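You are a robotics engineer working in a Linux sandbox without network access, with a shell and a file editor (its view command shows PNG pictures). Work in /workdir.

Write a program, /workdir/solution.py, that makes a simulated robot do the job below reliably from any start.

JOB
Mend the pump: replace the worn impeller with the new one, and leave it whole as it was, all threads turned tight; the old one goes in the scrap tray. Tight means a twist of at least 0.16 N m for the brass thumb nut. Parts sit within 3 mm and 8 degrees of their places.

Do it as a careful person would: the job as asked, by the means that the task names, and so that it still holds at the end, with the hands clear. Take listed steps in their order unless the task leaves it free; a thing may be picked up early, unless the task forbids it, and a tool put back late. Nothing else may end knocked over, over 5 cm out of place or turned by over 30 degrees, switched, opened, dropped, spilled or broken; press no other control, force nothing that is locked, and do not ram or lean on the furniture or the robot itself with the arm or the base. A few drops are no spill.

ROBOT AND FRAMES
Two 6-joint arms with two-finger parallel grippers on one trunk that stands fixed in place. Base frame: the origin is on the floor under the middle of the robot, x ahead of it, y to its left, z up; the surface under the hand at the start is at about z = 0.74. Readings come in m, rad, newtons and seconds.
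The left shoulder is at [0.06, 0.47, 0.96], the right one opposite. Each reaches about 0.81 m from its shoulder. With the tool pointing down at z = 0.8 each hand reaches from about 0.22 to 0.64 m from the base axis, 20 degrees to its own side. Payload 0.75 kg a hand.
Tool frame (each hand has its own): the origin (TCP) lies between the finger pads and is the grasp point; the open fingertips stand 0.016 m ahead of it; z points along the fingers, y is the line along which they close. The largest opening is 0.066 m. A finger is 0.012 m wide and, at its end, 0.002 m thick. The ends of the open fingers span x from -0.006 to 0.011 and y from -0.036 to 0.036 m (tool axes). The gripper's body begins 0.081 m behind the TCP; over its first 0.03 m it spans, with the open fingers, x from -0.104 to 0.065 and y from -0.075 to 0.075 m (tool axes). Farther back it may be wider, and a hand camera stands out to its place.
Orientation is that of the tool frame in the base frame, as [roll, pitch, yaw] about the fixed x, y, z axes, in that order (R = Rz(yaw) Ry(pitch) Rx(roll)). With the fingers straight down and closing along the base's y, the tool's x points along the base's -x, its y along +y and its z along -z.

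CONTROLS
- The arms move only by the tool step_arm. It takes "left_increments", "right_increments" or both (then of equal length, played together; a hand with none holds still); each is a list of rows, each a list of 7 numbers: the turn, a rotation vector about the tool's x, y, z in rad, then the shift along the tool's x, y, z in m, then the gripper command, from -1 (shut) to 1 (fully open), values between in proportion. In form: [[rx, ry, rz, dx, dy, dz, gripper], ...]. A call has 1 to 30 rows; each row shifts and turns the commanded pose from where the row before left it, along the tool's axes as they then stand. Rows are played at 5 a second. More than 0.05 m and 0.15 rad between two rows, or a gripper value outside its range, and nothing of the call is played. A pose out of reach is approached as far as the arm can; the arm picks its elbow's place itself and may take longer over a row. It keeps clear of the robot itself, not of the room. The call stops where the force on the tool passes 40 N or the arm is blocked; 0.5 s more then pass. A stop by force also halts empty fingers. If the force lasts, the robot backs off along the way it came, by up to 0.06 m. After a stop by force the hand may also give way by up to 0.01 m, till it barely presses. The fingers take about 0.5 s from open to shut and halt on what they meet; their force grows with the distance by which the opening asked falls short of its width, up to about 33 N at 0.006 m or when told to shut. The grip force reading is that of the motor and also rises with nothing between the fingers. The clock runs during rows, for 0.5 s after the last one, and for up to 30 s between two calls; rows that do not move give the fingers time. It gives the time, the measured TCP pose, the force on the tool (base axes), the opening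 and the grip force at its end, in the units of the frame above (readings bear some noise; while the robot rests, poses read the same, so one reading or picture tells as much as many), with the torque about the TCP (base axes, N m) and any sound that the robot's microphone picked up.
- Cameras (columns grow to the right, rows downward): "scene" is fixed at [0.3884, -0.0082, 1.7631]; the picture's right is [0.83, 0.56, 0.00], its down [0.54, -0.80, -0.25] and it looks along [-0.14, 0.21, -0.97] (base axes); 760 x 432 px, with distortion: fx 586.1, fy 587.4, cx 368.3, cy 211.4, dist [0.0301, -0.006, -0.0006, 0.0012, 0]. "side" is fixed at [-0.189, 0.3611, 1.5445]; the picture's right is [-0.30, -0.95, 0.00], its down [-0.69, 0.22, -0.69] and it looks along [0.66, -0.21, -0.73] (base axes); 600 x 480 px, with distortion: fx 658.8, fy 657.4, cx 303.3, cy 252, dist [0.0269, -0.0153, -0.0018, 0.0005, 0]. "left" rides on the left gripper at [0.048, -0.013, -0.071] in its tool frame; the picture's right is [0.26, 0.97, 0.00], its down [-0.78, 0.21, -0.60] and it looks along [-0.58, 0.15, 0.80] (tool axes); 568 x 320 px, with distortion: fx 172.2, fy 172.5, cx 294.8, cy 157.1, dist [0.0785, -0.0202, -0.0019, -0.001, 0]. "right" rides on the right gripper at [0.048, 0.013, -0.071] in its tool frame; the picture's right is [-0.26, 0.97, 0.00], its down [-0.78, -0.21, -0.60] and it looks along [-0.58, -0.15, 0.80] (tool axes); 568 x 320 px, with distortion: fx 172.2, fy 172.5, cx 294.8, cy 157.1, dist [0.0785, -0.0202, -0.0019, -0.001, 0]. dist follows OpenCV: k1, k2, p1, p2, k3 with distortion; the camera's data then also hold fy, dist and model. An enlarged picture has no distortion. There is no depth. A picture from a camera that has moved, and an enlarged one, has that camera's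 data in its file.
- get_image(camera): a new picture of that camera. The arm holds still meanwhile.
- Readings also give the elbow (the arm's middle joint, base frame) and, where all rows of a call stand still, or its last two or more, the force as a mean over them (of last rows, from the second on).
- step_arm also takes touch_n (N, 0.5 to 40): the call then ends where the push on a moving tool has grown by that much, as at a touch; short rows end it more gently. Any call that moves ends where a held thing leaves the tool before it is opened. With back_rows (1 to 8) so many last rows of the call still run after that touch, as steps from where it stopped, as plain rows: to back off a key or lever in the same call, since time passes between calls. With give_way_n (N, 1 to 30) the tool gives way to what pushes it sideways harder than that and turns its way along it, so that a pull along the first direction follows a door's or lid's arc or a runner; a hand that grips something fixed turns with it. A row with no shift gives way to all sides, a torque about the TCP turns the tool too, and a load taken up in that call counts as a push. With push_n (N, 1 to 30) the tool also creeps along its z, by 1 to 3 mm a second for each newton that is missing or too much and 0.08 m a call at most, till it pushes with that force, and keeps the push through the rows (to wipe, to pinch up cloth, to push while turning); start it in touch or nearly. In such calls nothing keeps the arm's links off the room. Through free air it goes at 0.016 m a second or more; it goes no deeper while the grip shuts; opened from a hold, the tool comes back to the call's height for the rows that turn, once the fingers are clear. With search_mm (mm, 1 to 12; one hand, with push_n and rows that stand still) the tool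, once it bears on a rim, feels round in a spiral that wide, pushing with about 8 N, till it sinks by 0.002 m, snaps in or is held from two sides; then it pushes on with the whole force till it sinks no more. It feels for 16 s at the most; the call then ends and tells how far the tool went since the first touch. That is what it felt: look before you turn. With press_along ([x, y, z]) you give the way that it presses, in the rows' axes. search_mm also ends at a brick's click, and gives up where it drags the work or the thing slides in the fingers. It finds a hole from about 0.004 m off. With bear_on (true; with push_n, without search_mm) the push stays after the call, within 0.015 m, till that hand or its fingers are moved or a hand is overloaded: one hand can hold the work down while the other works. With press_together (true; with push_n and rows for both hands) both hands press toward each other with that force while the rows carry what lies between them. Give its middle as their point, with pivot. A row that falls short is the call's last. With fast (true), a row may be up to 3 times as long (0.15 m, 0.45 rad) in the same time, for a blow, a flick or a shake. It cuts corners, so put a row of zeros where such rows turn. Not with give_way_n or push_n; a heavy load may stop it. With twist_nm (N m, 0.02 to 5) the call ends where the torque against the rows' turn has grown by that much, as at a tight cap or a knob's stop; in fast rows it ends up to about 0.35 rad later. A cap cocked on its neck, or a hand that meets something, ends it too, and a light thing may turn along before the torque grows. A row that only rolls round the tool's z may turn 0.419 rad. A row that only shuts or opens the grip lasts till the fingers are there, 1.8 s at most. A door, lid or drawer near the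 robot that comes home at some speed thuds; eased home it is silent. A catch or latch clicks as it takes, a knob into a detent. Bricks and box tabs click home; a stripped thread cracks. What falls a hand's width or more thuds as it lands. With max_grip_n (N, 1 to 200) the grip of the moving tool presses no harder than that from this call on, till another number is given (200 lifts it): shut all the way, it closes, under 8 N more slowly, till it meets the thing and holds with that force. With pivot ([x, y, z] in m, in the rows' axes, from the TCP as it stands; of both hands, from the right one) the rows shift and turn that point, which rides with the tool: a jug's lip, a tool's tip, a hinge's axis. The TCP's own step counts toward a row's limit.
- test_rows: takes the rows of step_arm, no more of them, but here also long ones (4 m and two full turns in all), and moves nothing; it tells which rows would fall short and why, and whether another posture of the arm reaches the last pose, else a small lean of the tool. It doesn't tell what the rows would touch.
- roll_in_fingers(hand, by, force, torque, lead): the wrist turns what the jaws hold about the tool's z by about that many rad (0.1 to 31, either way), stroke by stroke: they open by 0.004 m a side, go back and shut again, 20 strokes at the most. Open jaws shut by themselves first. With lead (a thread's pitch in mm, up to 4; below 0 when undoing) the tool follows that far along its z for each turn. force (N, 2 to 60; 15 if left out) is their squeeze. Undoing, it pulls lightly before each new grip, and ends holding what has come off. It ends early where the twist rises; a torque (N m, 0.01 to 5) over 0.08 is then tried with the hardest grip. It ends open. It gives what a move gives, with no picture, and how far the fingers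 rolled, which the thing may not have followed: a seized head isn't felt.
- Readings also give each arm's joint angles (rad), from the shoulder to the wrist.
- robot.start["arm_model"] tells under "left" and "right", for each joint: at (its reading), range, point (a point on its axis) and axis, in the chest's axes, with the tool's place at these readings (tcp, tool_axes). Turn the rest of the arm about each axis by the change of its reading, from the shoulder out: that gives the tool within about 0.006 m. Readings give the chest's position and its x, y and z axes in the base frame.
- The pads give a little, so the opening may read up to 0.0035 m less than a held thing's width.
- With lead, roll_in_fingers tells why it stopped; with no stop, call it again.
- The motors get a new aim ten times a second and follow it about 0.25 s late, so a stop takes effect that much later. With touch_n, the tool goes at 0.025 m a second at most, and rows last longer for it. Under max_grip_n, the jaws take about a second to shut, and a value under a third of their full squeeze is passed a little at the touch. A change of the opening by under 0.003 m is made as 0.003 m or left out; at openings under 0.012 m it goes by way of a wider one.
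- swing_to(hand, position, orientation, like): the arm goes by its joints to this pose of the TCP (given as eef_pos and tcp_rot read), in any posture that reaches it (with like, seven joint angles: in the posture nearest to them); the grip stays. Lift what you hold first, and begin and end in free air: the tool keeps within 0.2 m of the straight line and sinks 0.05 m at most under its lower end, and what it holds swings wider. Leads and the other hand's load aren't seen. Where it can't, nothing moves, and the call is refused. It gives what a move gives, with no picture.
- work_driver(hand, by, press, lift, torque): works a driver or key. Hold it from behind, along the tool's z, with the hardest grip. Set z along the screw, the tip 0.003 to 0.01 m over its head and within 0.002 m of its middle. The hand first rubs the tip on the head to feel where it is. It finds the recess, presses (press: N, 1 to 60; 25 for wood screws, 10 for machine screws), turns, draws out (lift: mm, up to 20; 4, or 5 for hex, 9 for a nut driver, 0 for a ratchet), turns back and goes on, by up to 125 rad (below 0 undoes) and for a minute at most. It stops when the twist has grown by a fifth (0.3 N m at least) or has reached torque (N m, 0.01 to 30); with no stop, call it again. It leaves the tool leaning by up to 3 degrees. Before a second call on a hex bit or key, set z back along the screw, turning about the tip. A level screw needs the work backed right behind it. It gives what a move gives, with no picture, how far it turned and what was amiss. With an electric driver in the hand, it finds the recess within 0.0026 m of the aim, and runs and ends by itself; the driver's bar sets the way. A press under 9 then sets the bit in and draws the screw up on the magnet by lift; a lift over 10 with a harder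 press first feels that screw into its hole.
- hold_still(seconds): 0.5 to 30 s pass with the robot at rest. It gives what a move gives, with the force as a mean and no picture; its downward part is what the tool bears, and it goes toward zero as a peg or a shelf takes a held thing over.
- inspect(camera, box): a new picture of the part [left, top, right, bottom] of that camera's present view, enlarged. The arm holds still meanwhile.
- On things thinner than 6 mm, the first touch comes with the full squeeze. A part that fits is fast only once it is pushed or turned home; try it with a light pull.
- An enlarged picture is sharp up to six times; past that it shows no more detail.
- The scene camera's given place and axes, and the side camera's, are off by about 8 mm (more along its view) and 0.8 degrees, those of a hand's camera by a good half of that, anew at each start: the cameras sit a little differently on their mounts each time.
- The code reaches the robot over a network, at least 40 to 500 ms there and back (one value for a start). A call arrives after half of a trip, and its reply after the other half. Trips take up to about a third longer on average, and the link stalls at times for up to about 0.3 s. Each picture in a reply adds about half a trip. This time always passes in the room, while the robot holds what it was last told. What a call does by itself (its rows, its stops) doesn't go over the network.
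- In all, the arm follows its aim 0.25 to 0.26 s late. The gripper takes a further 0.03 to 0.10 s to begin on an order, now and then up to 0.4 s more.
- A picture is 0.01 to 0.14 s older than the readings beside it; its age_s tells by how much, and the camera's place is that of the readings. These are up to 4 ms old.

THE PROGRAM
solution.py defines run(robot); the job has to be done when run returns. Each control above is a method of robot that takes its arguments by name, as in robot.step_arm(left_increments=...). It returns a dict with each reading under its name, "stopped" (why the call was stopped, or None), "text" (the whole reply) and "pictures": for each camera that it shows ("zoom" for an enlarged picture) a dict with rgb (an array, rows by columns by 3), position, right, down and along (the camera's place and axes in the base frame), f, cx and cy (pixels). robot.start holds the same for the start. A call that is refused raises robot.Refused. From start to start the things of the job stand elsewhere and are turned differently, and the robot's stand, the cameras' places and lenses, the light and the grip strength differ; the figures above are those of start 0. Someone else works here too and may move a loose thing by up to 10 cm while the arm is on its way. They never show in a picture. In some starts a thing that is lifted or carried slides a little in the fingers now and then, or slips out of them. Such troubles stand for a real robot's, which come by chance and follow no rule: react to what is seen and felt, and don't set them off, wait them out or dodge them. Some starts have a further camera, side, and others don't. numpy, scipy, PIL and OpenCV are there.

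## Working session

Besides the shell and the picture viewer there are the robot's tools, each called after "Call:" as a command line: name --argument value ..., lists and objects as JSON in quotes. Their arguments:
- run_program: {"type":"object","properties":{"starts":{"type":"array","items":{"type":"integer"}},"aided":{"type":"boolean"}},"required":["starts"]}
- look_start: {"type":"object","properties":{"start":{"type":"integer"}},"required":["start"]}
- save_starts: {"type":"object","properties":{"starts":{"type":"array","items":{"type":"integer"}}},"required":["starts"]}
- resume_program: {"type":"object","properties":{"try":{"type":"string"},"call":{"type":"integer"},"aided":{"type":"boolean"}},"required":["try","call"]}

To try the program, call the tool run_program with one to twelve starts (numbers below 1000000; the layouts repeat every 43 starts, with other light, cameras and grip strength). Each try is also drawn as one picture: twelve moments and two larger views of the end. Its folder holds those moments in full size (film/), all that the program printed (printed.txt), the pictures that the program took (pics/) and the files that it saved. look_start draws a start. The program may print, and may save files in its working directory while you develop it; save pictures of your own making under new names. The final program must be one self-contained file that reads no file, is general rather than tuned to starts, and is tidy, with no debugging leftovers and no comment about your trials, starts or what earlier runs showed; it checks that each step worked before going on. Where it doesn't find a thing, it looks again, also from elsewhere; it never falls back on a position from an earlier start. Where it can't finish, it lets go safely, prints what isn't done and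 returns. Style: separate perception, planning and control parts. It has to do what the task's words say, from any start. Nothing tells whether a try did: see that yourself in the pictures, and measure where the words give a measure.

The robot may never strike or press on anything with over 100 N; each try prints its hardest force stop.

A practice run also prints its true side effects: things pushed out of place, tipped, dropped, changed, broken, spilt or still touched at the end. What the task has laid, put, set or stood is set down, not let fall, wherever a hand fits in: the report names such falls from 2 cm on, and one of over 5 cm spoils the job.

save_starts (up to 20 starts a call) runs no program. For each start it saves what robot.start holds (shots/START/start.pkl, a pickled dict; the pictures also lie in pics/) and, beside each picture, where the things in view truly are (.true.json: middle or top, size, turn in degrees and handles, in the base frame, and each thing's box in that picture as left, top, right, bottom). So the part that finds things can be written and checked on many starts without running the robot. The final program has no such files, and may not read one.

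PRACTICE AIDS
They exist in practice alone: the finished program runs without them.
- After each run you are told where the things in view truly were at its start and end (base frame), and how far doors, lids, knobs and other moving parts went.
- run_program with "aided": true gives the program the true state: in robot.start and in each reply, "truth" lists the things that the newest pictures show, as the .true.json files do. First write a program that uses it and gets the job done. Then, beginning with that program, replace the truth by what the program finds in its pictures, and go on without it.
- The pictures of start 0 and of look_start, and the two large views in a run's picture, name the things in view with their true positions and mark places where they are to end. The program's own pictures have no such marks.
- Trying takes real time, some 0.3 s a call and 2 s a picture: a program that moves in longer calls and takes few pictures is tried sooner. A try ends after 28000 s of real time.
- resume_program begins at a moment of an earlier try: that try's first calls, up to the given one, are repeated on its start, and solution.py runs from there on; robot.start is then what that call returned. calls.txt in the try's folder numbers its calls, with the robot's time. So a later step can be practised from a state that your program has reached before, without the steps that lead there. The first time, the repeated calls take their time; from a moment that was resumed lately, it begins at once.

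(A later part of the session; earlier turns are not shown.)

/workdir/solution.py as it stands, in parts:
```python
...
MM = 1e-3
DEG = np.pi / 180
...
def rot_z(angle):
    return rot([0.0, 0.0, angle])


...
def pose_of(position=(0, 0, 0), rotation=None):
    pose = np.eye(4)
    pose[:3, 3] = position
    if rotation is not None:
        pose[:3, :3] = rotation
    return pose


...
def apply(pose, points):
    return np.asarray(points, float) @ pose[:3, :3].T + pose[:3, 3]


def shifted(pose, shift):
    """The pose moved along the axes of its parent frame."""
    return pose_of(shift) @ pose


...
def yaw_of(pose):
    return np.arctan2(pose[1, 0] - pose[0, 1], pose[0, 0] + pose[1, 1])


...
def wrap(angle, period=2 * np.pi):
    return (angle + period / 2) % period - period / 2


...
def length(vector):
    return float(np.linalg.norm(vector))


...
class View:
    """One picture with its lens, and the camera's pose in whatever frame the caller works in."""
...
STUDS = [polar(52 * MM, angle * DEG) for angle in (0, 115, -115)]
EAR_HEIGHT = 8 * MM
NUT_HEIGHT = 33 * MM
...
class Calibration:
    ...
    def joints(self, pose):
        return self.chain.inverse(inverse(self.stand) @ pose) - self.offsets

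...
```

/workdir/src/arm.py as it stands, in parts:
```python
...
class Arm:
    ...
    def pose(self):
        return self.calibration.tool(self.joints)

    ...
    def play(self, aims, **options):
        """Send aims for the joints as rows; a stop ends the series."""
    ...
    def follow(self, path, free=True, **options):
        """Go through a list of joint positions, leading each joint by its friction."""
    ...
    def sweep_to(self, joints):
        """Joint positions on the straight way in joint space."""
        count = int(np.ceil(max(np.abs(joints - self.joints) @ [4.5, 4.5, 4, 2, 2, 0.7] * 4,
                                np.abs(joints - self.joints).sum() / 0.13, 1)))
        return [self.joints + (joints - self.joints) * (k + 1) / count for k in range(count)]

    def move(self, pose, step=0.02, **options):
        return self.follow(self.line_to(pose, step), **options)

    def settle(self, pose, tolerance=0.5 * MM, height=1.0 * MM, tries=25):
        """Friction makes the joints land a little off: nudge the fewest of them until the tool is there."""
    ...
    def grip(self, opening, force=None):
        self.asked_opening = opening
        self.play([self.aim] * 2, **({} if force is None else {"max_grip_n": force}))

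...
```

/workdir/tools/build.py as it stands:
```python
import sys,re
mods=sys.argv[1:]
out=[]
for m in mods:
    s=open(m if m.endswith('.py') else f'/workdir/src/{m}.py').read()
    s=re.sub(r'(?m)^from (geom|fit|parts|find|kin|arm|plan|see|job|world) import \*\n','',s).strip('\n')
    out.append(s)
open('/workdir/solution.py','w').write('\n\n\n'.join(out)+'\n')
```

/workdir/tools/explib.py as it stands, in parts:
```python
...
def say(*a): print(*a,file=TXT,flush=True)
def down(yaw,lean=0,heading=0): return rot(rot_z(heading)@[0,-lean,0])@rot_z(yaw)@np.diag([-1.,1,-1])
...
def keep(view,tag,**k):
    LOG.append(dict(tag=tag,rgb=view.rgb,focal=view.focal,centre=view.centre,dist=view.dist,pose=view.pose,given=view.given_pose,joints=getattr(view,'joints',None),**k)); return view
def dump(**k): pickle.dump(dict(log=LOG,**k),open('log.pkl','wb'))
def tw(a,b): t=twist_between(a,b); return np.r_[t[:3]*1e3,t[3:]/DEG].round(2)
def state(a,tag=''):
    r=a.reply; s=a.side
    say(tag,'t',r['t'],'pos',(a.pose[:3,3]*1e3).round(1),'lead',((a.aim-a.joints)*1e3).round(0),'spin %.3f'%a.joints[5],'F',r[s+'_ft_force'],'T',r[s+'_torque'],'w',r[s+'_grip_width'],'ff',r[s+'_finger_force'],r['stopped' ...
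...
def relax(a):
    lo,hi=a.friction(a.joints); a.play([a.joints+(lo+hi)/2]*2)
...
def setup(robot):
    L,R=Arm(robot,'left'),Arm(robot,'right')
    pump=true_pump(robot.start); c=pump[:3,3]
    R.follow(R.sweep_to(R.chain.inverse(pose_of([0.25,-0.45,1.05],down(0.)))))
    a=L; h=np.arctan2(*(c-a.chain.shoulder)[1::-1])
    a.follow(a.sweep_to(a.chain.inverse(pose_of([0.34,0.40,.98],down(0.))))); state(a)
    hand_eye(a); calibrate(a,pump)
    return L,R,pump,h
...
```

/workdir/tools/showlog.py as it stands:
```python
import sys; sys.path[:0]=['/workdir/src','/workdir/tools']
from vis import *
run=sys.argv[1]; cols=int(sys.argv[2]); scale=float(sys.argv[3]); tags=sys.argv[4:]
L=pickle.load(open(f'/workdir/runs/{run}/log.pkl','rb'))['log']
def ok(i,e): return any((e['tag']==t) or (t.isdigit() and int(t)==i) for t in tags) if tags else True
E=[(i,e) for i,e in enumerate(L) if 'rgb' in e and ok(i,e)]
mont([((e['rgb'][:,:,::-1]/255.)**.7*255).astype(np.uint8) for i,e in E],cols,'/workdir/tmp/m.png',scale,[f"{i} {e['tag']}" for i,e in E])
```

View /workdir/tmp/m.png

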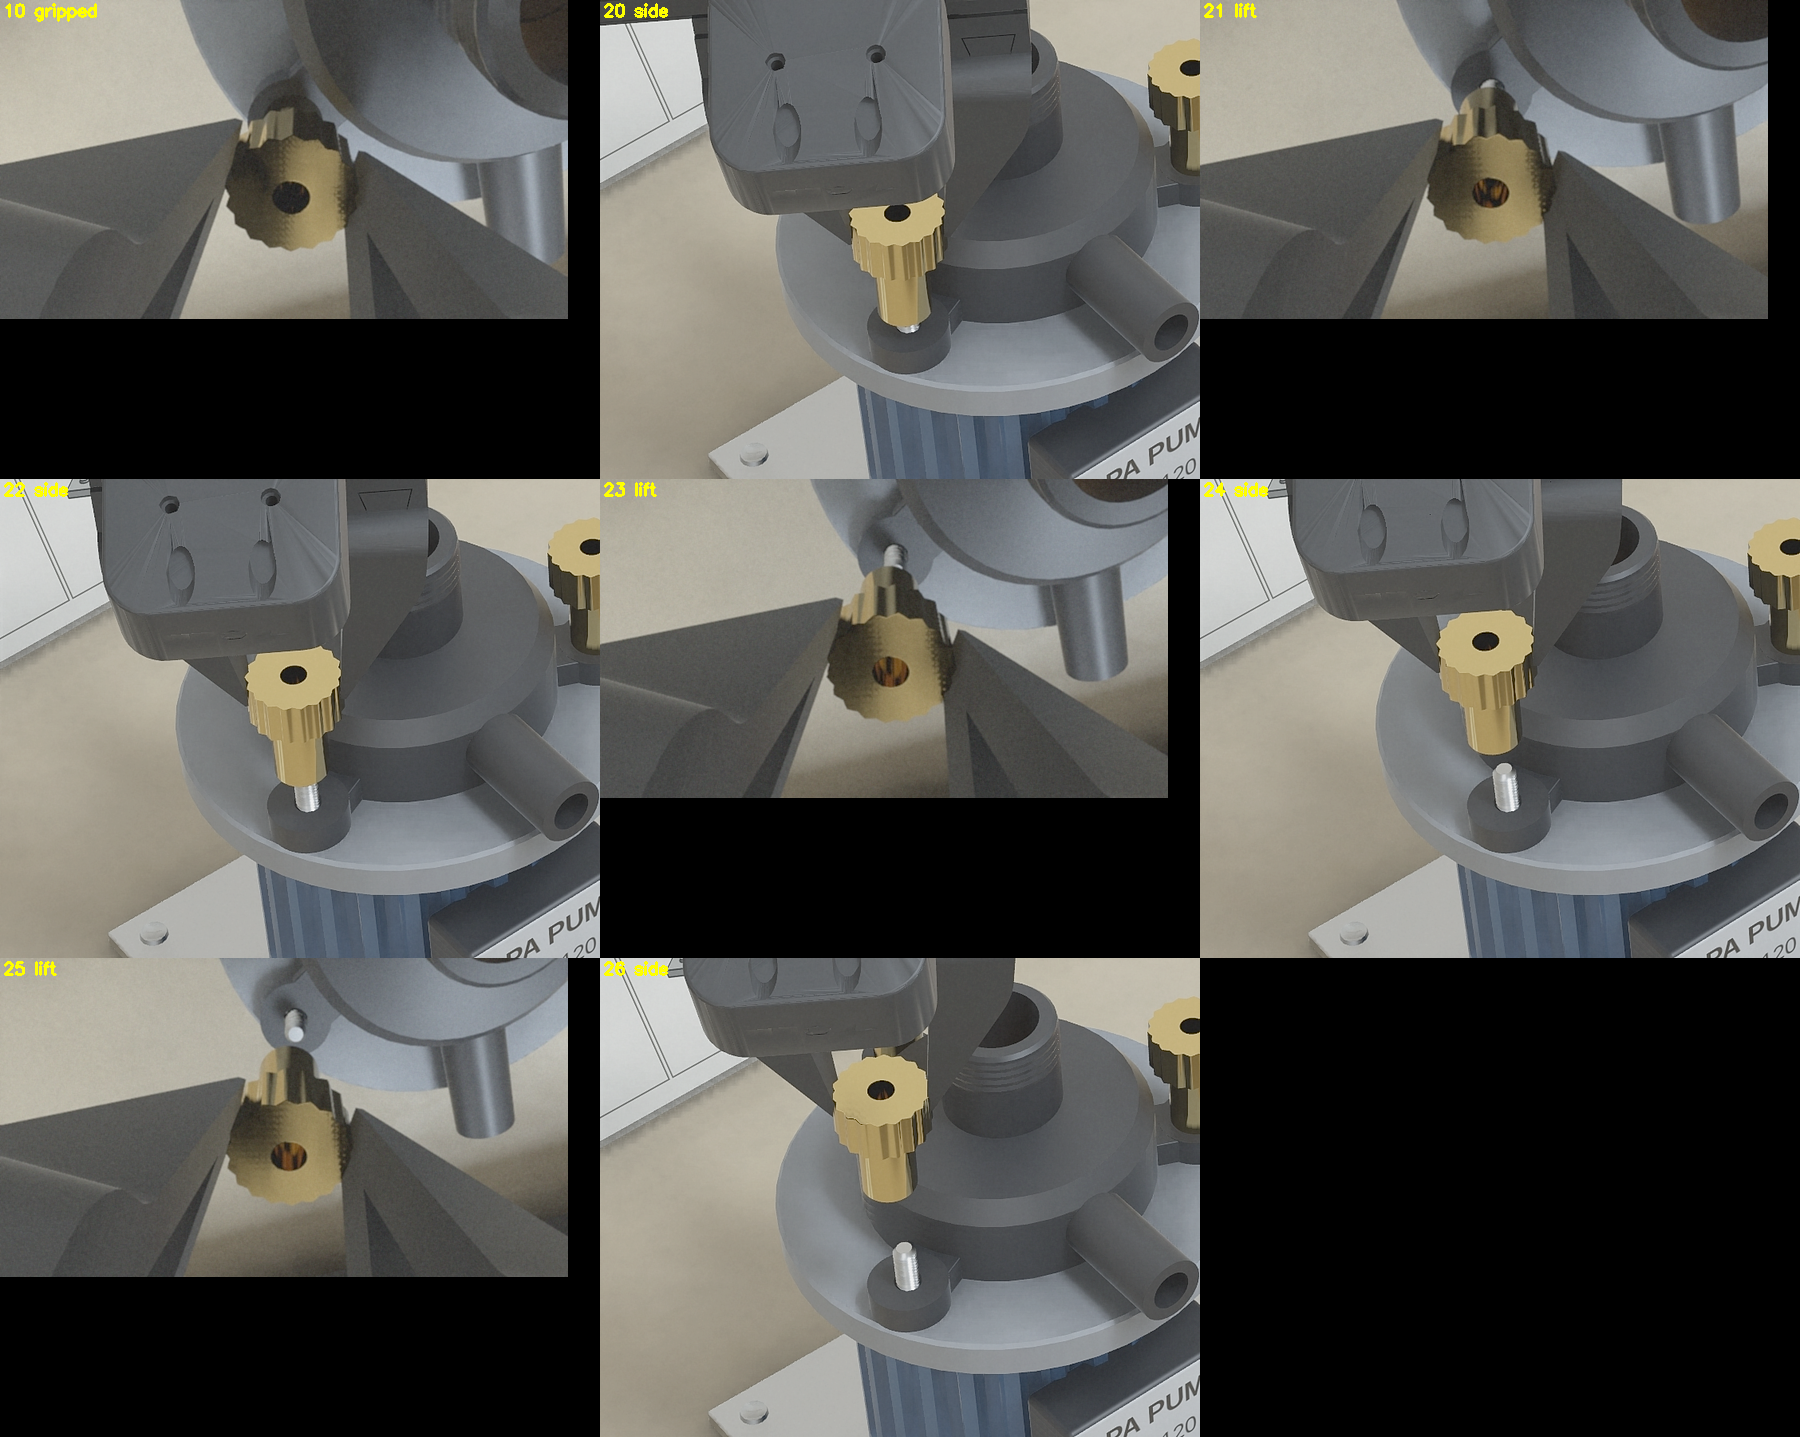

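```bash
cd /workdir
cat >> tools/explib.py <<'E'
def turn_about(a,centre,angle,step=.1,**k):
    """turn the aim about a vertical axis"""
    lead=a.aim-a.calibration.joints(a.planned); n=max(1,int(np.ceil(abs(angle)/step))); aims=[]
    for i in range(n):
        T=pose_of(centre)@pose_of(rotation=rot_z(angle*(i+1)/n))@pose_of(-centre)@a.planned; aims.append(a.calibration.joints(T)+lead)
    a.planned=T; return a.play(aims+aims[-1:]*2,**k)
def nut_truth(a,p):
    r=a.robot.inspect(camera=a.side,box=[200,80,400,220]); t=[t for t in r['truth'] if 'nut' in t['name'] and length(np.array(t['centre'][:2])-p[:2])<.02]
    keep(View(r['pictures']['zoom']),'nt')
    return (t[0]['centre'][2],t[0]['yaw'],t[0]['tilt']) if t else None
E
cat > tmp/e4.py <<'E'
def run(robot):
    L,R,pump,h=setup(robot); a=L
    for k,x,depth in ((1,0,10),(2,3.6,10),(0,3.6,15)):
        top=apply(pump,STUDS[k]+[0,0,EAR_HEIGHT+NUT_HEIGHT])
        yaw=np.arctan2(*(top-pump[:3,3])[1::-1]); yaw=h+wrap(yaw-h,np.pi)
        goal=pose_of(top+[0,0,(16-depth)*MM],down(yaw))@pose_of([-x*MM,0,0])
        a.follow(a.sweep_to(a.calibration.joints(shifted(goal,[0,0,.06])))); a.grip(.034)
        a.move(shifted(goal,[0,0,.02])); a.settle(shifted(goal,[0,0,.02]),1*MM)
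        a.move(goal,.005); say('=====',k,x,depth,a.settle(goal)); relax(a); say(tw(goal,a.pose))
        a.grip(0,60); state(a,'gripped'); a.planned=a.pose; y0=yaw_of(a.pose@np.diag([-1,1,-1,1])); say(nut_truth(a,top))
        for i,d in enumerate([-.02]*16+[.02]*5+[.04]*10+[-.04]*14):
            turn_about(a,top,d); r=a.reply
            say('%.2f turned %.1f lead %.0f Tz %.2f w %.1f'%(d,wrap(yaw_of(a.pose@np.diag([-1,1,-1,1]))-y0)/DEG,(a.aim-a.joints)[5]*1e3,r['left_torque'][2],a.opening*1e3),nut_truth(a,top) if i%3==2 else '',' / '.join(l for l in r['text'].split('\n') if not l.startswith(('left','right','chest','t:'))))
        relax(a); a.grip(.034); a.move(shifted(a.pose,[0,0,.06]))
    dump(cal=a.calibration.values,mount=a.calibration.first_mount)
E
python tools/build.py geom fit parts find kin arm tools/explib.py tmp/e4.py
```

```text
(no output)
```

Call:
run_program --starts '[7]' --aided true

```text
start 7: the program ran to its end; ended at 331 s after 275 calls; force stops 0; side effects: none; picture: runs/011_start7/film.png
truly, at the start (base frame, m): new impeller middle [0.43, 0.262, 0.754], turned -102.0 degrees; black pump cover middle [0.374, 0.1, 0.872], turned -90.0 degrees; brass thumb nut middle [0.431, 0.1, 0.868], turned -90.0 degrees; brass thumb nut middle [0.357, 0.147, 0.868], turned -90.0 degrees; brass thumb nut middle [0.357, 0.053, 0.868], turned -90.0 degrees; worn impeller middle [0.379, 0.1, 0.861], turned -90.0 degrees; pump scrap top [0.389, -0.2, 0.744], turned -90.0 degrees; scrap tray middle [0.389, -0.2, 0.757], turned -90.0 degrees
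truly, at the end (base frame, m): new impeller middle [0.43, 0.262, 0.754], turned -102.0 degrees; black pump cover middle [0.374, 0.1, 0.872], turned -90.0 degrees; brass thumb nut middle [0.431, 0.1, 0.868], turned -94.0 degrees; brass thumb nut middle [0.357, 0.147, 0.868], turned -105.0 degrees; brass thumb nut middle [0.357, 0.053, 0.868], turned -111.0 degrees; worn impeller middle [0.379, 0.1, 0.861], turned -90.0 degrees; pump scrap top [0.389, -0.2, 0.744], turned -90.0 degrees; spa pump leaflet middle [0.664, 0.044, 0.873], turned -87.0 degrees; scrap tray middle [0.389, -0.2, 0.757], turned -90.0 degrees
```

```bash
cd /workdir && tail -n +10 runs/011_start7/log.txt | cut -c1-200
```

```text
===== 1 0 10 True
[-0.34  1.57 -0.14  0.33  0.01 -0.14]
gripped t 83.0 pos [357.4 149.3 890.9] lead [ 2. -6. -1.  3. -6.  1.] spin -0.294 F [-4.0, 3.7, 0.4] T [-0.27, -0.43, -0.06] w 0.0214 ff 33.2 
(0.868, -89.0, 0)
-0.02 turned -0.6 lead -7 Tz 0.04 w 21.4  
-0.02 turned -1.7 lead -6 Tz 0.11 w 21.4  
-0.02 turned -3.0 lead -4 Tz 0.15 w 21.4 (0.868, -92.0, 0) 
-0.02 turned -4.1 lead -6 Tz 0.17 w 21.4  
-0.02 turned -5.1 lead -8 Tz 0.11 w 21.4  
-0.02 turned -6.6 lead -4 Tz 0.13 w 21.3 (0.868, -95.0, 0) 
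-0.02 turned -7.4 lead -7 Tz 0.17 w 21.3  
-0.02 turned -8.5 lead -8 Tz 0.16 w 21.3  
-0.02 turned -9.7 lead -8 Tz 0.18 w 21.3 (0.868, -98.0, 0) 
-0.02 turned -10.9 lead -7 Tz 0.22 w 21.3  
-0.02 turned -11.8 lead -9 Tz 0.23 w 21.3  
-0.02 turned -13.0 lead -9 Tz 0.25 w 21.3 (0.868, -100.0, 0) 
-0.02 turned -14.1 lead -9 Tz 0.24 w 21.3  
-0.02 turned -15.3 lead -10 Tz 0.22 w 21.3  
-0.02 turned -16.3 lead -12 Tz 0.25 w 21.3 (0.868, -102.0, 0) 
-0.02 turned -17.2 lead -20 Tz 0.32 w 21.4  
0.02 turned -17.3 lead 3 Tz -0.06 w 21.4  
0.02 turned -16.8 lead 14 Tz -0.10 w 21.4 (0.868, -103.0, 0) 
0.02 turned -16.0 lead 19 Tz -0.19 w 21.3  
0.02 turned -14.6 lead 16 Tz -0.24 w 21.3  
0.02 turned -13.7 lead 18 Tz -0.18 w 21.3 (0.868, -101.0, 0) 
0.04 turned -11.0 lead 12 Tz -0.12 w 21.3  
0.04 turned -8.8 lead 12 Tz -0.05 w 21.3  
0.04 turned -6.7 lead 15 Tz -0.16 w 21.3 (0.868, -94.0, 0) 
0.04 turned -4.1 lead 12 Tz -0.12 w 21.3  
0.04 turned -1.8 lead 9 Tz -0.07 w 21.3  
0.04 turned 0.5 lead 9 Tz -0.07 w 21.3 (0.868, -87.0, 0) 
0.04 turned 2.8 lead 8 Tz -0.09 w 21.3  
0.04 turned 5.2 lead 7 Tz -0.07 w 21.3  
0.04 turned 7.4 lead 10 Tz -0.07 w 21.3 (0.868, -80.0, 0) 
0.04 turned 9.9 lead 7 Tz -0.09 w 21.3  
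-0.04 turned 8.1 lead -1 Tz 0.08 w 21.3  
-0.04 turned 5.8 lead -0 Tz 0.11 w 21.3 (0.868, -82.0, 0) 
-0.04 turned 3.6 lead -4 Tz 0.15 w 21.3  
-0.04 turned 1.6 lead -8 Tz 0.12 w 21.3  
-0.04 turned -0.8 lead -4 Tz 0.08 w 21.3 (0.868, -88.0, 0) 
-0.04 turned -3.0 lead -5 Tz 0.11 w 21.3  
-0.04 turned -5.2 lead -7 Tz 0.11 w 21.3  
-0.04 turned -7.4 lead -10 Tz 0.18 w 21.3 (0.868, -95.0, 0) 
-0.04 turned -9.9 lead -4 Tz 0.20 w 21.3  
-0.04 turned -12.0 lead -6 Tz 0.25 w 21.3  
-0.04 turned -14.1 lead -11 Tz 0.26 w 21.3 (0.868, -101.0, 0) 
-0.04 turned -16.2 lead -13 Tz 0.24 w 21.3  
-0.04 turned -18.4 lead -16 Tz 0.24 w 21.4  
-0.04 turned -20.8 lead -12 Tz 0.26 w 21.4 (0.868, -105.0, 0) 
===== 2 3.6 10 True
[-0.64 -0.92  0.49 -0.4   0.75  0.04]
gripped t 177.2 pos [356.1  48.4 891.8] lead [  1. -10.   2.  -4.   2.   2.] spin -1.045 F [1.4, -1.8, 0.9] T [0.05, 0.06, 0.0] w 0.0214 ff 33.4 
(0.868, -90.0, 0)
-0.02 turned -0.5 lead -10 Tz 0.03 w 21.4  
-0.02 turned -1.7 lead -9 Tz 0.11 w 21.4  
-0.02 turned -2.8 lead -10 Tz 0.08 w 21.4 (0.868, -93.0, 0) 
-0.02 turned -3.9 lead -12 Tz 0.08 w 21.4  
-0.02 turned -4.7 lead -16 Tz 0.11 w 21.4  
-0.02 turned -6.0 lead -13 Tz 0.13 w 21.4 (0.868, -96.0, 0) 
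-0.02 turned -6.9 lead -17 Tz 0.22 w 21.4  
-0.02 turned -8.3 lead -13 Tz 0.13 w 21.4  
-0.02 turned -9.1 lead -19 Tz 0.16 w 21.4 (0.868, -99.0, 0) 
-0.02 turned -10.4 lead -16 Tz 0.18 w 21.4  
-0.02 turned -11.6 lead -14 Tz 0.23 w 21.4  
-0.02 turned -12.4 lead -21 Tz 0.28 w 21.4 (0.868, -103.0, 0) 
-0.02 turned -13.6 lead -20 Tz 0.19 w 21.4  
-0.02 turned -14.7 lead -22 Tz 0.21 w 21.4  
-0.02 turned -15.7 lead -25 Tz 0.36 w 21.4 (0.868, -106.0, 0) 
-0.02 turned -17.1 lead -18 Tz 0.26 w 21.4  
0.02 turned -17.3 lead 4 Tz 0.07 w 21.4  
0.02 turned -16.6 lead 11 Tz -0.09 w 21.4 (0.868, -107.0, 0) 
0.02 turned -15.8 lead 16 Tz -0.19 w 21.4  
0.02 turned -14.8 lead 21 Tz -0.24 w 21.3  
0.02 turned -13.8 lead 20 Tz -0.27 w 21.3 (0.868, -106.0, 0) 
0.04 turned -11.6 lead 23 Tz -0.28 w 21.3  
0.04 turned -9.1 lead 18 Tz -0.20 w 21.3  
0.04 turned -6.6 lead 17 Tz -0.25 w 21.3 (0.868, -99.0, 0) 
0.04 turned -4.4 lead 17 Tz -0.19 w 21.3  
0.04 turned -2.1 lead 18 Tz -0.14 w 21.3  
0.04 turned 0.3 lead 15 Tz -0.11 w 21.3 (0.868, -92.0, 0) 
0.04 turned 2.7 lead 14 Tz -0.15 w 21.3  
0.04 turned 5.2 lead 10 Tz -0.11 w 21.3  
0.04 turned 7.4 lead 12 Tz -0.13 w 21.3 (0.868, -85.0, 0) 
0.04 turned 9.9 lead 10 Tz -0.13 w 21.3  
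-0.04 turned 8.7 lead -11 Tz 0.10 w 21.3  
-0.04 turned 6.3 lead -9 Tz 0.06 w 21.3 (0.868, -87.0, 0) 
-0.04 turned 4.1 lead -10 Tz 0.07 w 21.3  
-0.04 turned 1.9 lead -11 Tz 0.09 w 21.3  
-0.04 turned -0.5 lead -9 Tz 0.05 w 21.3 (0.868, -93.0, 0) 
-0.04 turned -2.5 lead -14 Tz 0.10 w 21.3  
-0.04 turned -4.8 lead -15 Tz 0.14 w 21.3  
-0.04 turned -7.1 lead -13 Tz 0.17 w 21.3 (0.868, -100.0, 0) 
-0.04 turned -9.3 lead -14 Tz 0.22 w 21.3  
-0.04 turned -11.5 lead -16 Tz 0.22 w 21.3  
-0.04 turned -13.6 lead -19 Tz 0.24 w 21.3 (0.868, -105.0, 0) 
-0.04 turned -15.8 lead -21 Tz 0.29 w 21.4  
-0.04 turned -18.0 lead -22 Tz 0.32 w 21.4  
-0.04 turned -20.1 lead -25 Tz 0.35 w 21.4 (0.868, -111.0, 0) 
===== 0 3.6 15 True
[-0.89  0.53 -1.52 -0.58  0.45 -0.24]
gripped t 267.7 pos [433.4 100.3 884.3] lead [  0. -10.  -8.  -4.   5.  -0.] spin 0.778 F [10.6, -12.2, 2.0] T [0.44, 0.21, 0.02] w 0.023 ff 32.5 
(0.868, -90.0, 0)
-0.02 turned -0.3 lead -15 Tz 0.09 w 23.0  
-0.02 turned -1.5 lead -15 Tz 0.16 w 23.0  
-0.02 turned -2.4 lead -20 Tz 0.14 w 23.0 (0.868, -93.0, 0) 
-0.02 turned -4.0 lead -12 Tz 0.09 w 23.0  
-0.02 turned -4.7 lead -21 Tz 0.16 w 23.0  
-0.02 turned -6.3 lead -11 Tz 0.15 w 23.0 (0.868, -96.0, 0) 
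-0.02 turned -7.1 lead -18 Tz 0.19 w 23.0  
-0.02 turned -8.0 lead -21 Tz 0.15 w 23.0  
-0.02 turned -9.2 lead -21 Tz 0.21 w 23.0 (0.868, -99.0, 0) 
-0.02 turned -10.6 lead -16 Tz 0.16 w 23.0  
-0.02 turned -11.2 lead -25 Tz 0.20 w 23.0  
-0.02 turned -12.4 lead -24 Tz 0.20 w 23.0 (0.868, -101.0, 0) 
-0.02 turned -13.5 lead -25 Tz 0.20 w 23.0  
-0.02 turned -14.6 lead -27 Tz 0.19 w 23.0  
-0.02 turned -16.3 lead -16 Tz 0.16 w 23.0 (0.868, -102.0, 0) 
-0.02 turned -17.1 lead -23 Tz 0.14 w 23.0  
0.02 turned -17.1 lead -2 Tz -0.03 w 23.0  
0.02 turned -16.9 lead 14 Tz -0.19 w 23.0 (0.868, -102.0, 0) 
0.02 turned -15.7 lead 11 Tz -0.19 w 23.0  
0.02 turned -14.2 lead 6 Tz -0.18 w 23.0  
0.02 turned -13.5 lead 13 Tz -0.16 w 23.0 (0.868, -99.0, 0) 
0.04 turned -11.0 lead 10 Tz -0.20 w 23.0  
0.04 turned -8.6 lead 9 Tz -0.17 w 23.0  
0.04 turned -6.2 lead 6 Tz -0.14 w 23.0 (0.868, -92.0, 0) 
0.04 turned -4.0 lead 8 Tz -0.16 w 23.0  
0.04 turned -1.3 lead 2 Tz -0.04 w 23.0  
0.04 turned 0.7 lead 6 Tz -0.12 w 23.0 (0.868, -85.0, 0) 
0.04 turned 3.1 lead 3 Tz -0.02 w 23.0  
0.04 turned 5.2 lead 6 Tz -0.08 w 23.0  
0.04 turned 7.8 lead 1 Tz -0.07 w 23.0 (0.868, -77.0, 0) 
0.04 turned 10.1 lead 1 Tz -0.07 w 23.0  
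-0.04 turned 8.4 lead -9 Tz 0.07 w 23.0  
-0.04 turned 6.2 lead -11 Tz 0.08 w 23.0 (0.868, -79.0, 0) 
-0.04 turned 4.1 lead -14 Tz 0.07 w 23.0  
-0.04 turned 1.6 lead -11 Tz 0.03 w 23.0  
-0.04 turned -0.6 lead -12 Tz 0.08 w 23.0 (0.868, -86.0, 0) 
-0.04 turned -2.6 lead -17 Tz 0.09 w 23.0  
-0.04 turned -5.2 lead -12 Tz 0.15 w 23.0  
-0.04 turned -7.2 lead -17 Tz 0.13 w 23.0 (0.868, -92.0, 0) 
-0.04 turned -9.4 lead -17 Tz 0.14 w 23.0  
-0.04 turned -11.8 lead -17 Tz 0.11 w 22.8  
-0.04 turned -14.0 lead -19 Tz 0.08 w 22.5 (0.868, -94.0, 0) 
-0.04 turned -17.0 lead -6 Tz -0.07 w 22.1  
-0.04 turned -19.1 lead -9 Tz -0.05 w 21.8  
-0.04 turned -21.5 lead -8 Tz 0.07 w 21.6 (0.868, -94.0, 0) 
```

```bash
cd /workdir && cat > tmp/e5.py <<'E'
def run(robot):
    L,R,pump,h=setup(robot); a=L
    for k,x,depth,lean in ((1,3.6,11,0),(2,0,11,0),(0,3.6,11,.35)):
        top=apply(pump,STUDS[k]+[0,0,EAR_HEIGHT+NUT_HEIGHT])
        yaw=np.arctan2(*(top-a.chain.shoulder)[1::-1])+(.5 if lean else 1.)
        goal=pose_of(top-[0,0,depth*MM],down(yaw,lean,yaw))@pose_of([-x*MM,0,-15.8*MM+(1.6*MM if lean else 0)])
        a.follow(a.sweep_to(a.calibration.joints(shifted(goal,[0,0,.06])))); a.grip(.034)
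        a.move(shifted(goal,[0,0,.02])); a.settle(shifted(goal,[0,0,.02]),1*MM)
        a.move(goal,.005); say('=====',k,x,depth,a.settle(goal)); relax(a); say(tw(goal,a.pose))
        a.grip(0,60); state(a,'gripped'); a.planned=a.pose; y0=yaw_of(a.pose@np.diag([-1,1,-1,1])); say(nut_truth(a,top))
        for i,d in enumerate([.3]+[-.05]*(27 if lean else 45)):
            turn_about(a,top,d); r=a.reply
            say('%.2f turned %.1f lead %.0f Tz %.2f Tt %.2f w %.1f'%(d,wrap(yaw_of(a.pose@np.diag([-1,1,-1,1]))-y0)/DEG,(a.aim-a.joints)[5]*1e3,r['left_torque'][2],-a.pose[:3,2]@r['left_torque'],a.opening*1e3),nut_truth(a,top) if i%3==0 else '',' / '.join(l for l in r['text'].split('\n') if not l.startswith(('left','right','chest','t:'))))
        relax(a); a.grip(.034); a.move(shifted(a.pose,[0,0,.06]))
    dump(cal=a.calibration.values,mount=a.calibration.first_mount)
E
python tools/build.py geom fit parts find kin arm tools/explib.py tmp/e5.py
```

```text
(no output)
```

Call:
run_program --starts '[7]' --aided true

```text
start 7: the program ran to its end; ended at 314 s after 255 calls; force stops 2, the hardest at 49 N; side effects: none; picture: runs/012_start7/film.png
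truly, at the start (base frame, m): new impeller middle [0.43, 0.262, 0.754], turned -102.0 degrees; black pump cover middle [0.374, 0.1, 0.872], turned -90.0 degrees; brass thumb nut middle [0.431, 0.1, 0.868], turned -90.0 degrees; brass thumb nut middle [0.357, 0.147, 0.868], turned -90.0 degrees; brass thumb nut middle [0.357, 0.053, 0.868], turned -90.0 degrees; worn impeller middle [0.379, 0.1, 0.861], turned -90.0 degrees; pump scrap top [0.389, -0.2, 0.744], turned -90.0 degrees; scrap tray middle [0.389, -0.2, 0.757], turned -90.0 degrees
truly, at the end (base frame, m): new impeller middle [0.43, 0.262, 0.754], turned -102.0 degrees; black pump cover middle [0.374, 0.1, 0.872], turned -90.0 degrees; brass thumb nut middle [0.431, 0.1, 0.868], turned -119.0 degrees; brass thumb nut middle [0.357, 0.147, 0.868], turned -133.0 degrees; brass thumb nut middle [0.357, 0.053, 0.868], turned -106.0 degrees; worn impeller middle [0.379, 0.1, 0.861], turned -90.0 degrees; pump scrap top [0.389, -0.2, 0.744], turned -90.0 degrees; spa pump leaflet middle [0.664, 0.044, 0.873], turned -87.0 degrees; scrap tray middle [0.389, -0.2, 0.757], turned -90.0 degrees
```

```bash
cd /workdir && tail -n +10 runs/012_start7/log.txt | cut -c1-200
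```

```text
===== 1 3.6 11 True
[-0.53 -0.6   1.22 -0.49  0.39  0.04]
gripped t 96.1 pos [359.9 147.4 890.9] lead [-2. -9.  3.  1. -5. -4.] spin 1.001 F [-3.2, 5.5, 0.2] T [-0.4, -0.23, -0.02] w 0.0225 ff 33.5 
(0.868, -90.0, 0)
0.30 turned 17.0 lead -1 Tz -0.06 Tt -0.06 w 21.4 (0.868, -84.0, 0) 
-0.05 turned 15.1 lead -18 Tz 0.16 Tt 0.16 w 21.4  
-0.05 turned 12.4 lead -21 Tz 0.10 Tt 0.10 w 21.4  
-0.05 turned 9.4 lead -18 Tz 0.15 Tt 0.15 w 21.4 (0.868, -91.0, 0) 
-0.05 turned 6.5 lead -19 Tz 0.15 Tt 0.15 w 21.4  
-0.05 turned 4.0 lead -25 Tz 0.18 Tt 0.18 w 21.4  
-0.05 turned 1.0 lead -21 Tz 0.20 Tt 0.20 w 21.4 (0.868, -100.0, 0) 
-0.05 turned -1.7 lead -25 Tz 0.24 Tt 0.24 w 21.4  
-0.05 turned -4.1 lead -32 Tz 0.29 Tt 0.29 w 21.4  
-0.05 turned -6.8 lead -35 Tz 0.33 Tt 0.33 w 21.4 (0.868, -107.0, 0) 
-0.05 turned -9.7 lead -33 Tz 0.35 Tt 0.35 w 21.4  
-0.05 turned -12.4 lead -34 Tz 0.37 Tt 0.37 w 21.6  
-0.05 turned -15.2 lead -33 Tz 0.45 Tt 0.45 w 21.6 (0.868, -114.0, 0) 
-0.05 turned -18.0 lead -33 Tz 0.44 Tt 0.44 w 21.8  
-0.05 turned -20.5 lead -40 Tz 0.51 Tt 0.51 w 21.8  
-0.05 turned -23.5 lead -37 Tz 0.41 Tt 0.40 w 22.3 (0.868, -117.0, 0) 
-0.05 turned -26.4 lead -38 Tz 0.43 Tt 0.43 w 22.4  
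-0.05 turned -29.6 lead -32 Tz 0.42 Tt 0.42 w 22.5  
-0.05 turned -32.4 lead -33 Tz 0.43 Tt 0.43 w 22.7 (0.868, -118.0, 0) 
-0.05 turned -35.3 lead -32 Tz 0.37 Tt 0.36 w 22.8  
-0.05 turned -38.6 lead -27 Tz 0.22 Tt 0.21 w 22.5  
-0.05 turned -41.8 lead -18 Tz 0.17 Tt 0.17 w 22.4 (0.868, -119.0, 0) 
-0.05 turned -44.8 lead -14 Tz 0.09 Tt 0.09 w 21.8  
-0.05 turned -47.4 lead -20 Tz 0.16 Tt 0.16 w 21.6  
-0.05 turned -50.2 lead -22 Tz 0.22 Tt 0.22 w 21.1 (0.868, -119.0, 0) 
-0.05 turned -52.9 lead -23 Tz 0.26 Tt 0.26 w 21.1  
-0.05 turned -55.3 lead -29 Tz 0.34 Tt 0.34 w 21.0  
-0.05 turned -58.3 lead -26 Tz 0.42 Tt 0.42 w 21.0 (0.868, -120.0, 0) 
-0.05 turned -61.0 lead -30 Tz 0.40 Tt 0.40 w 21.0  
-0.05 turned -64.2 lead -24 Tz 0.27 Tt 0.27 w 20.4  
-0.05 turned -66.6 lead -31 Tz 0.44 Tt 0.44 w 20.4 (0.868, -121.0, 0) 
-0.05 turned -68.5 lead -46 Tz 0.69 Tt 0.70 w 20.4  
-0.05 turned -71.2 lead -50 Tz 0.72 Tt 0.73 w 20.4  
-0.05 turned -73.8 lead -53 Tz 0.83 Tt 0.84 w 20.4 (0.868, -127.0, 0) 
-0.05 turned -76.5 lead -56 Tz 0.83 Tt 0.84 w 20.4  
-0.05 turned -78.7 lead -66 Tz 0.95 Tt 0.95 w 20.4  
-0.05 turned -85.6 lead 2 Tz -0.02 Tt -0.02 w 18.1 (0.868, -132.0, 0) 
-0.05 turned -88.1 lead -3 Tz -0.03 Tt -0.02 w 17.4  
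-0.05 turned -90.5 lead -11 Tz 0.03 Tt 0.03 w 16.9  
-0.05 turned -93.2 lead -14 Tz 0.07 Tt 0.08 w 16.5 (0.868, -132.0, 0) 
-0.05 turned -96.7 lead -0 Tz -0.01 Tt -0.00 w 16.0  
-0.05 turned -98.6 lead -17 Tz 0.18 Tt 0.18 w 15.5  
-0.05 turned -100.0 lead -41 Tz 0.59 Tt 0.58 w 15.5 (0.868, -132.0, 0) 
-0.05 turned -103.2 lead -35 Tz 0.46 Tt 0.46 w 16.1  
-0.05 turned -105.8 lead -40 Tz 0.52 Tt 0.51 w 16.5  
-0.05 turned -108.2 lead -47 Tz 0.61 Tt 0.61 w 16.9 (0.868, -133.0, 0) 
===== 2 0 11 True
[-0.8   1.69 -1.1   0.26 -0.24 -0.15]
gripped t 180.4 pos [355.7  53.2 888.7] lead [-1. -8. -9. -4.  6. -6.] spin 1.016 F [-4.4, 5.2, -5.1] T [-0.25, -0.33, 0.01] w 0.0225 ff 32.8 
(0.868, -91.0, 0)
0.30 turned 16.2 lead 11 Tz -0.13 Tt -0.13 w 21.3 (0.868, -87.0, 0) 
-0.05 turned 14.6 lead -13 Tz 0.09 Tt 0.09 w 21.3  
-0.05 turned 11.9 lead -17 Tz 0.13 Tt 0.13 w 21.3  
-0.05 turned 9.3 lead -21 Tz 0.09 Tt 0.09 w 21.3 (0.868, -94.0, 0) 
-0.05 turned 6.0 lead -14 Tz 0.11 Tt 0.11 w 21.3  
-0.05 turned 3.7 lead -23 Tz 0.18 Tt 0.18 w 21.3  
-0.05 turned 0.9 lead -25 Tz 0.21 Tt 0.21 w 21.3 (0.868, -102.0, 0) 
-0.05 turned -1.8 lead -28 Tz 0.31 Tt 0.31 w 21.3  
-0.05 turned -4.8 lead -24 Tz 0.32 Tt 0.32 w 21.4  
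-0.05 turned -8.0 lead -21 Tz 0.25 Tt 0.25 w 21.0 (0.868, -105.0, 0) 
-0.05 turned -11.3 lead -12 Tz 0.11 Tt 0.11 w 20.7  
-0.05 turned -14.6 lead -5 Tz 0.03 Tt 0.03 w 20.3  
-0.05 turned -17.3 lead -8 Tz 0.04 Tt 0.04 w 19.7 (0.868, -106.0, 0) 
-0.05 turned -19.9 lead -12 Tz 0.09 Tt 0.09 w 19.5  
-0.05 turned -22.4 lead -18 Tz 0.20 Tt 0.20 w 19.0  
-0.05 turned -25.1 lead -20 Tz 0.14 Tt 0.14 w 18.8 (0.868, -106.0, 0) 
-0.05 turned -27.7 lead -26 Tz 0.27 Tt 0.26 w 18.8  
-0.05 turned -30.7 lead -22 Tz 0.29 Tt 0.30 w 18.3  
-0.05 turned -33.1 lead -30 Tz 0.30 Tt 0.30 w 18.3 (0.868, -107.0, 0) 
-0.05 turned -36.1 lead -27 Tz 0.31 Tt 0.31 w 18.1  
-0.05 turned -38.9 lead -29 Tz 0.33 Tt 0.33 w 17.9  
-0.05 turned -43.1 lead -5 Tz 0.03 Tt 0.03 w 6.9 (0.868, -108.0, 0) 
-0.05 turned -45.2 lead 0 Tz -0.01 Tt -0.02 w 0.0  stops so far: 1, the hardest at 40 N / stopped in row 3 (left hand): the force on the tool passed its limit at 40 N (the readings are from after the 
-0.05 turned -47.9 lead -2 Tz 0.02 Tt 0.02 w 0.0  stops so far: 1, the hardest at 40 N
-0.05 turned -50.6 lead -4 Tz 0.02 Tt 0.02 w 0.0 (0.868, -106.0, 0) stops so far: 1, the hardest at 40 N
-0.05 turned -53.2 lead -8 Tz 0.03 Tt 0.03 w 0.0  stops so far: 1, the hardest at 40 N
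-0.05 turned -56.3 lead -4 Tz 0.02 Tt 0.02 w 0.0  stops so far: 1, the hardest at 40 N
-0.05 turned -58.8 lead -11 Tz 0.02 Tt 0.02 w 0.0 (0.868, -106.0, 0) stops so far: 1, the hardest at 40 N
-0.05 turned -62.1 lead -2 Tz 0.07 Tt 0.07 w 0.0  stops so far: 1, the hardest at 40 N
-0.05 turned -64.7 lead -6 Tz 0.03 Tt 0.03 w 0.0  stops so far: 1, the hardest at 40 N
-0.05 turned -67.4 lead -8 Tz 0.03 Tt 0.03 w 0.0 (0.868, -106.0, 0) stops so far: 1, the hardest at 40 N
-0.05 turned -70.5 lead -5 Tz 0.11 Tt 0.11 w 0.0  stops so far: 1, the hardest at 40 N
-0.05 turned -73.2 lead -8 Tz 0.06 Tt 0.06 w 0.0  stops so far: 1, the hardest at 40 N
-0.05 turned -76.2 lead -6 Tz -0.02 Tt -0.02 w 0.0 (0.868, -106.0, 0) stops so far: 1, the hardest at 40 N
-0.05 turned -78.9 lead -9 Tz 0.04 Tt 0.04 w 0.0  stops so far: 1, the hardest at 40 N
-0.05 turned -82.1 lead -4 Tz 0.04 Tt 0.04 w 0.0  stops so far: 1, the hardest at 40 N
-0.05 turned -84.6 lead -7 Tz -0.01 Tt -0.00 w 0.0 (0.868, -106.0, 0) stops so far: 1, the hardest at 40 N
-0.05 turned -87.6 lead -5 Tz 0.07 Tt 0.07 w 0.0  stops so far: 1, the hardest at 40 N
-0.05 turned -90.2 lead -9 Tz 0.05 Tt 0.05 w 0.0  stops so far: 1, the hardest at 40 N
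-0.05 turned -93.1 lead -10 Tz 0.06 Tt 0.06 w 0.0 (0.868, -106.0, 0) stops so far: 1, the hardest at 40 N
-0.05 turned -96.0 lead -7 Tz 0.01 Tt 0.02 w 0.0  stops so far: 1, the hardest at 40 N
-0.05 turned -98.8 lead -9 Tz 0.06 Tt 0.06 w 0.0  stops so far: 1, the hardest at 40 N
-0.05 turned -102.0 lead -0 Tz 0.00 Tt 0.01 w 0.0 (0.868, -106.0, 0) stops so far: 1, the hardest at 40 N
-0.05 turned -104.7 lead -4 Tz -0.01 Tt 0.00 w 0.0  stops so far: 1, the hardest at 40 N
-0.05 turned -107.3 lead -9 Tz 0.08 Tt 0.08 w 0.0  stops so far: 1, the hardest at 40 N
-0.05 turned -110.4 lead -5 Tz 0.02 Tt 0.03 w 0.0 (0.868, -106.0, 0) stops so far: 1, the hardest at 40 N
===== 0 3.6 11 True
[-0.62  0.06  0.54  0.23 -0.27 -0.46]
gripped t 271.9 pos [429.4 101.2 889.1] lead [ 1. -9. -0. -3. -2.  7.] spin 0.717 F [3.2, -5.0, 4.0] T [0.38, 0.22, 0.1] w 0.0218 ff 33.0 
(0.868, -90.0, 0)
0.30 turned 17.1 lead 5 Tz -0.17 Tt 0.02 w 21.6 (0.869, -70.0, 0) stops so far: 2, the hardest at 49 N
-0.05 turned 14.9 lead -12 Tz 0.20 Tt 0.08 w 21.3  stops so far: 2, the hardest at 49 N
-0.05 turned 12.1 lead -11 Tz 0.22 Tt 0.10 w 21.3  stops so far: 2, the hardest at 49 N
-0.05 turned 8.8 lead -6 Tz 0.19 Tt 0.01 w 21.3 (0.868, -77.0, 0) stops so far: 2, the hardest at 49 N
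-0.05 turned 6.1 lead -4 Tz 0.18 Tt 0.09 w 21.3  stops so far: 2, the hardest at 49 N
-0.05 turned 3.2 lead -7 Tz 0.18 Tt 0.01 w 21.4  stops so far: 2, the hardest at 49 N
-0.05 turned 0.5 lead -8 Tz 0.20 Tt 0.05 w 21.4 (0.868, -85.0, 0) stops so far: 2, the hardest at 49 N
-0.05 turned -2.4 lead -11 Tz 0.20 Tt 0.09 w 21.4  stops so far: 2, the hardest at 49 N
-0.05 turned -5.3 lead -8 Tz 0.18 Tt 0.04 w 21.3  stops so far: 2, the hardest at 49 N
-0.05 turned -8.2 lead -3 Tz 0.19 Tt 0.05 w 21.3 (0.868, -93.0, 0) stops so far: 2, the hardest at 49 N
-0.05 turned -11.0 lead -7 Tz 0.11 Tt 0.08 w 21.3  stops so far: 2, the hardest at 49 N
-0.05 turned -13.6 lead -8 Tz 0.15 Tt 0.05 w 21.3  stops so far: 2, the hardest at 49 N
-0.05 turned -16.3 lead -15 Tz 0.18 Tt 0.14 w 21.3 (0.868, -100.0, 0) stops so far: 2, the hardest at 49 N
-0.05 turned -18.8 lead -27 Tz 0.24 Tt 0.20 w 21.3  stops so far: 2, the hardest at 49 N
-0.05 turned -21.7 lead -25 Tz 0.20 Tt 0.16 w 21.3  stops so far: 2, the hardest at 49 N
-0.05 turned -24.5 lead -20 Tz 0.35 Tt 0.27 w 21.4 (0.868, -108.0, 0) stops so far: 2, the hardest at 49 N
-0.05 turned -27.4 lead -14 Tz 0.34 Tt 0.28 w 21.4  stops so far: 2, the hardest at 49 N
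-0.05 turned -30.3 lead -10 Tz 0.41 Tt 0.32 w 21.4  stops so far: 2, the hardest at 49 N
-0.05 turned -32.5 lead -31 Tz 0.31 Tt 0.30 w 21.6 (0.868, -115.0, 0) stops so far: 2, the hardest at 49 N
-0.05 turned -35.4 lead -28 Tz 0.38 Tt 0.38 w 21.6  stops so far: 2, the hardest at 49 N
-0.05 turned -38.5 lead -25 Tz 0.36 Tt 0.29 w 21.7  stops so far: 2, the hardest at 49 N
-0.05 turned -41.4 lead -21 Tz 0.34 Tt 0.25 w 22.0 (0.868, -118.0, 0) stops so far: 2, the hardest at 49 N
-0.05 turned -44.2 lead -27 Tz 0.35 Tt 0.27 w 22.3  stops so far: 2, the hardest at 49 N
-0.05 turned -47.3 lead -18 Tz 0.36 Tt 0.27 w 22.4  stops so far: 2, the hardest at 49 N
-0.05 turned -50.4 lead -11 Tz 0.30 Tt 0.19 w 22.5 (0.868, -119.0, 0) stops so far: 2, the hardest at 49 N
-0.05 turned -53.0 lead -21 Tz 0.33 Tt 0.22 w 22.5  stops so far: 2, the hardest at 49 N
-0.05 turned -56.1 lead -14 Tz 0.31 Tt 0.22 w 22.5  stops so far: 2, the hardest at 49 N
-0.05 turned -59.6 lead -9 Tz 0.06 Tt -0.01 w 22.3 (0.868, -119.0, 0) stops so far: 2, the hardest at 49 N
```

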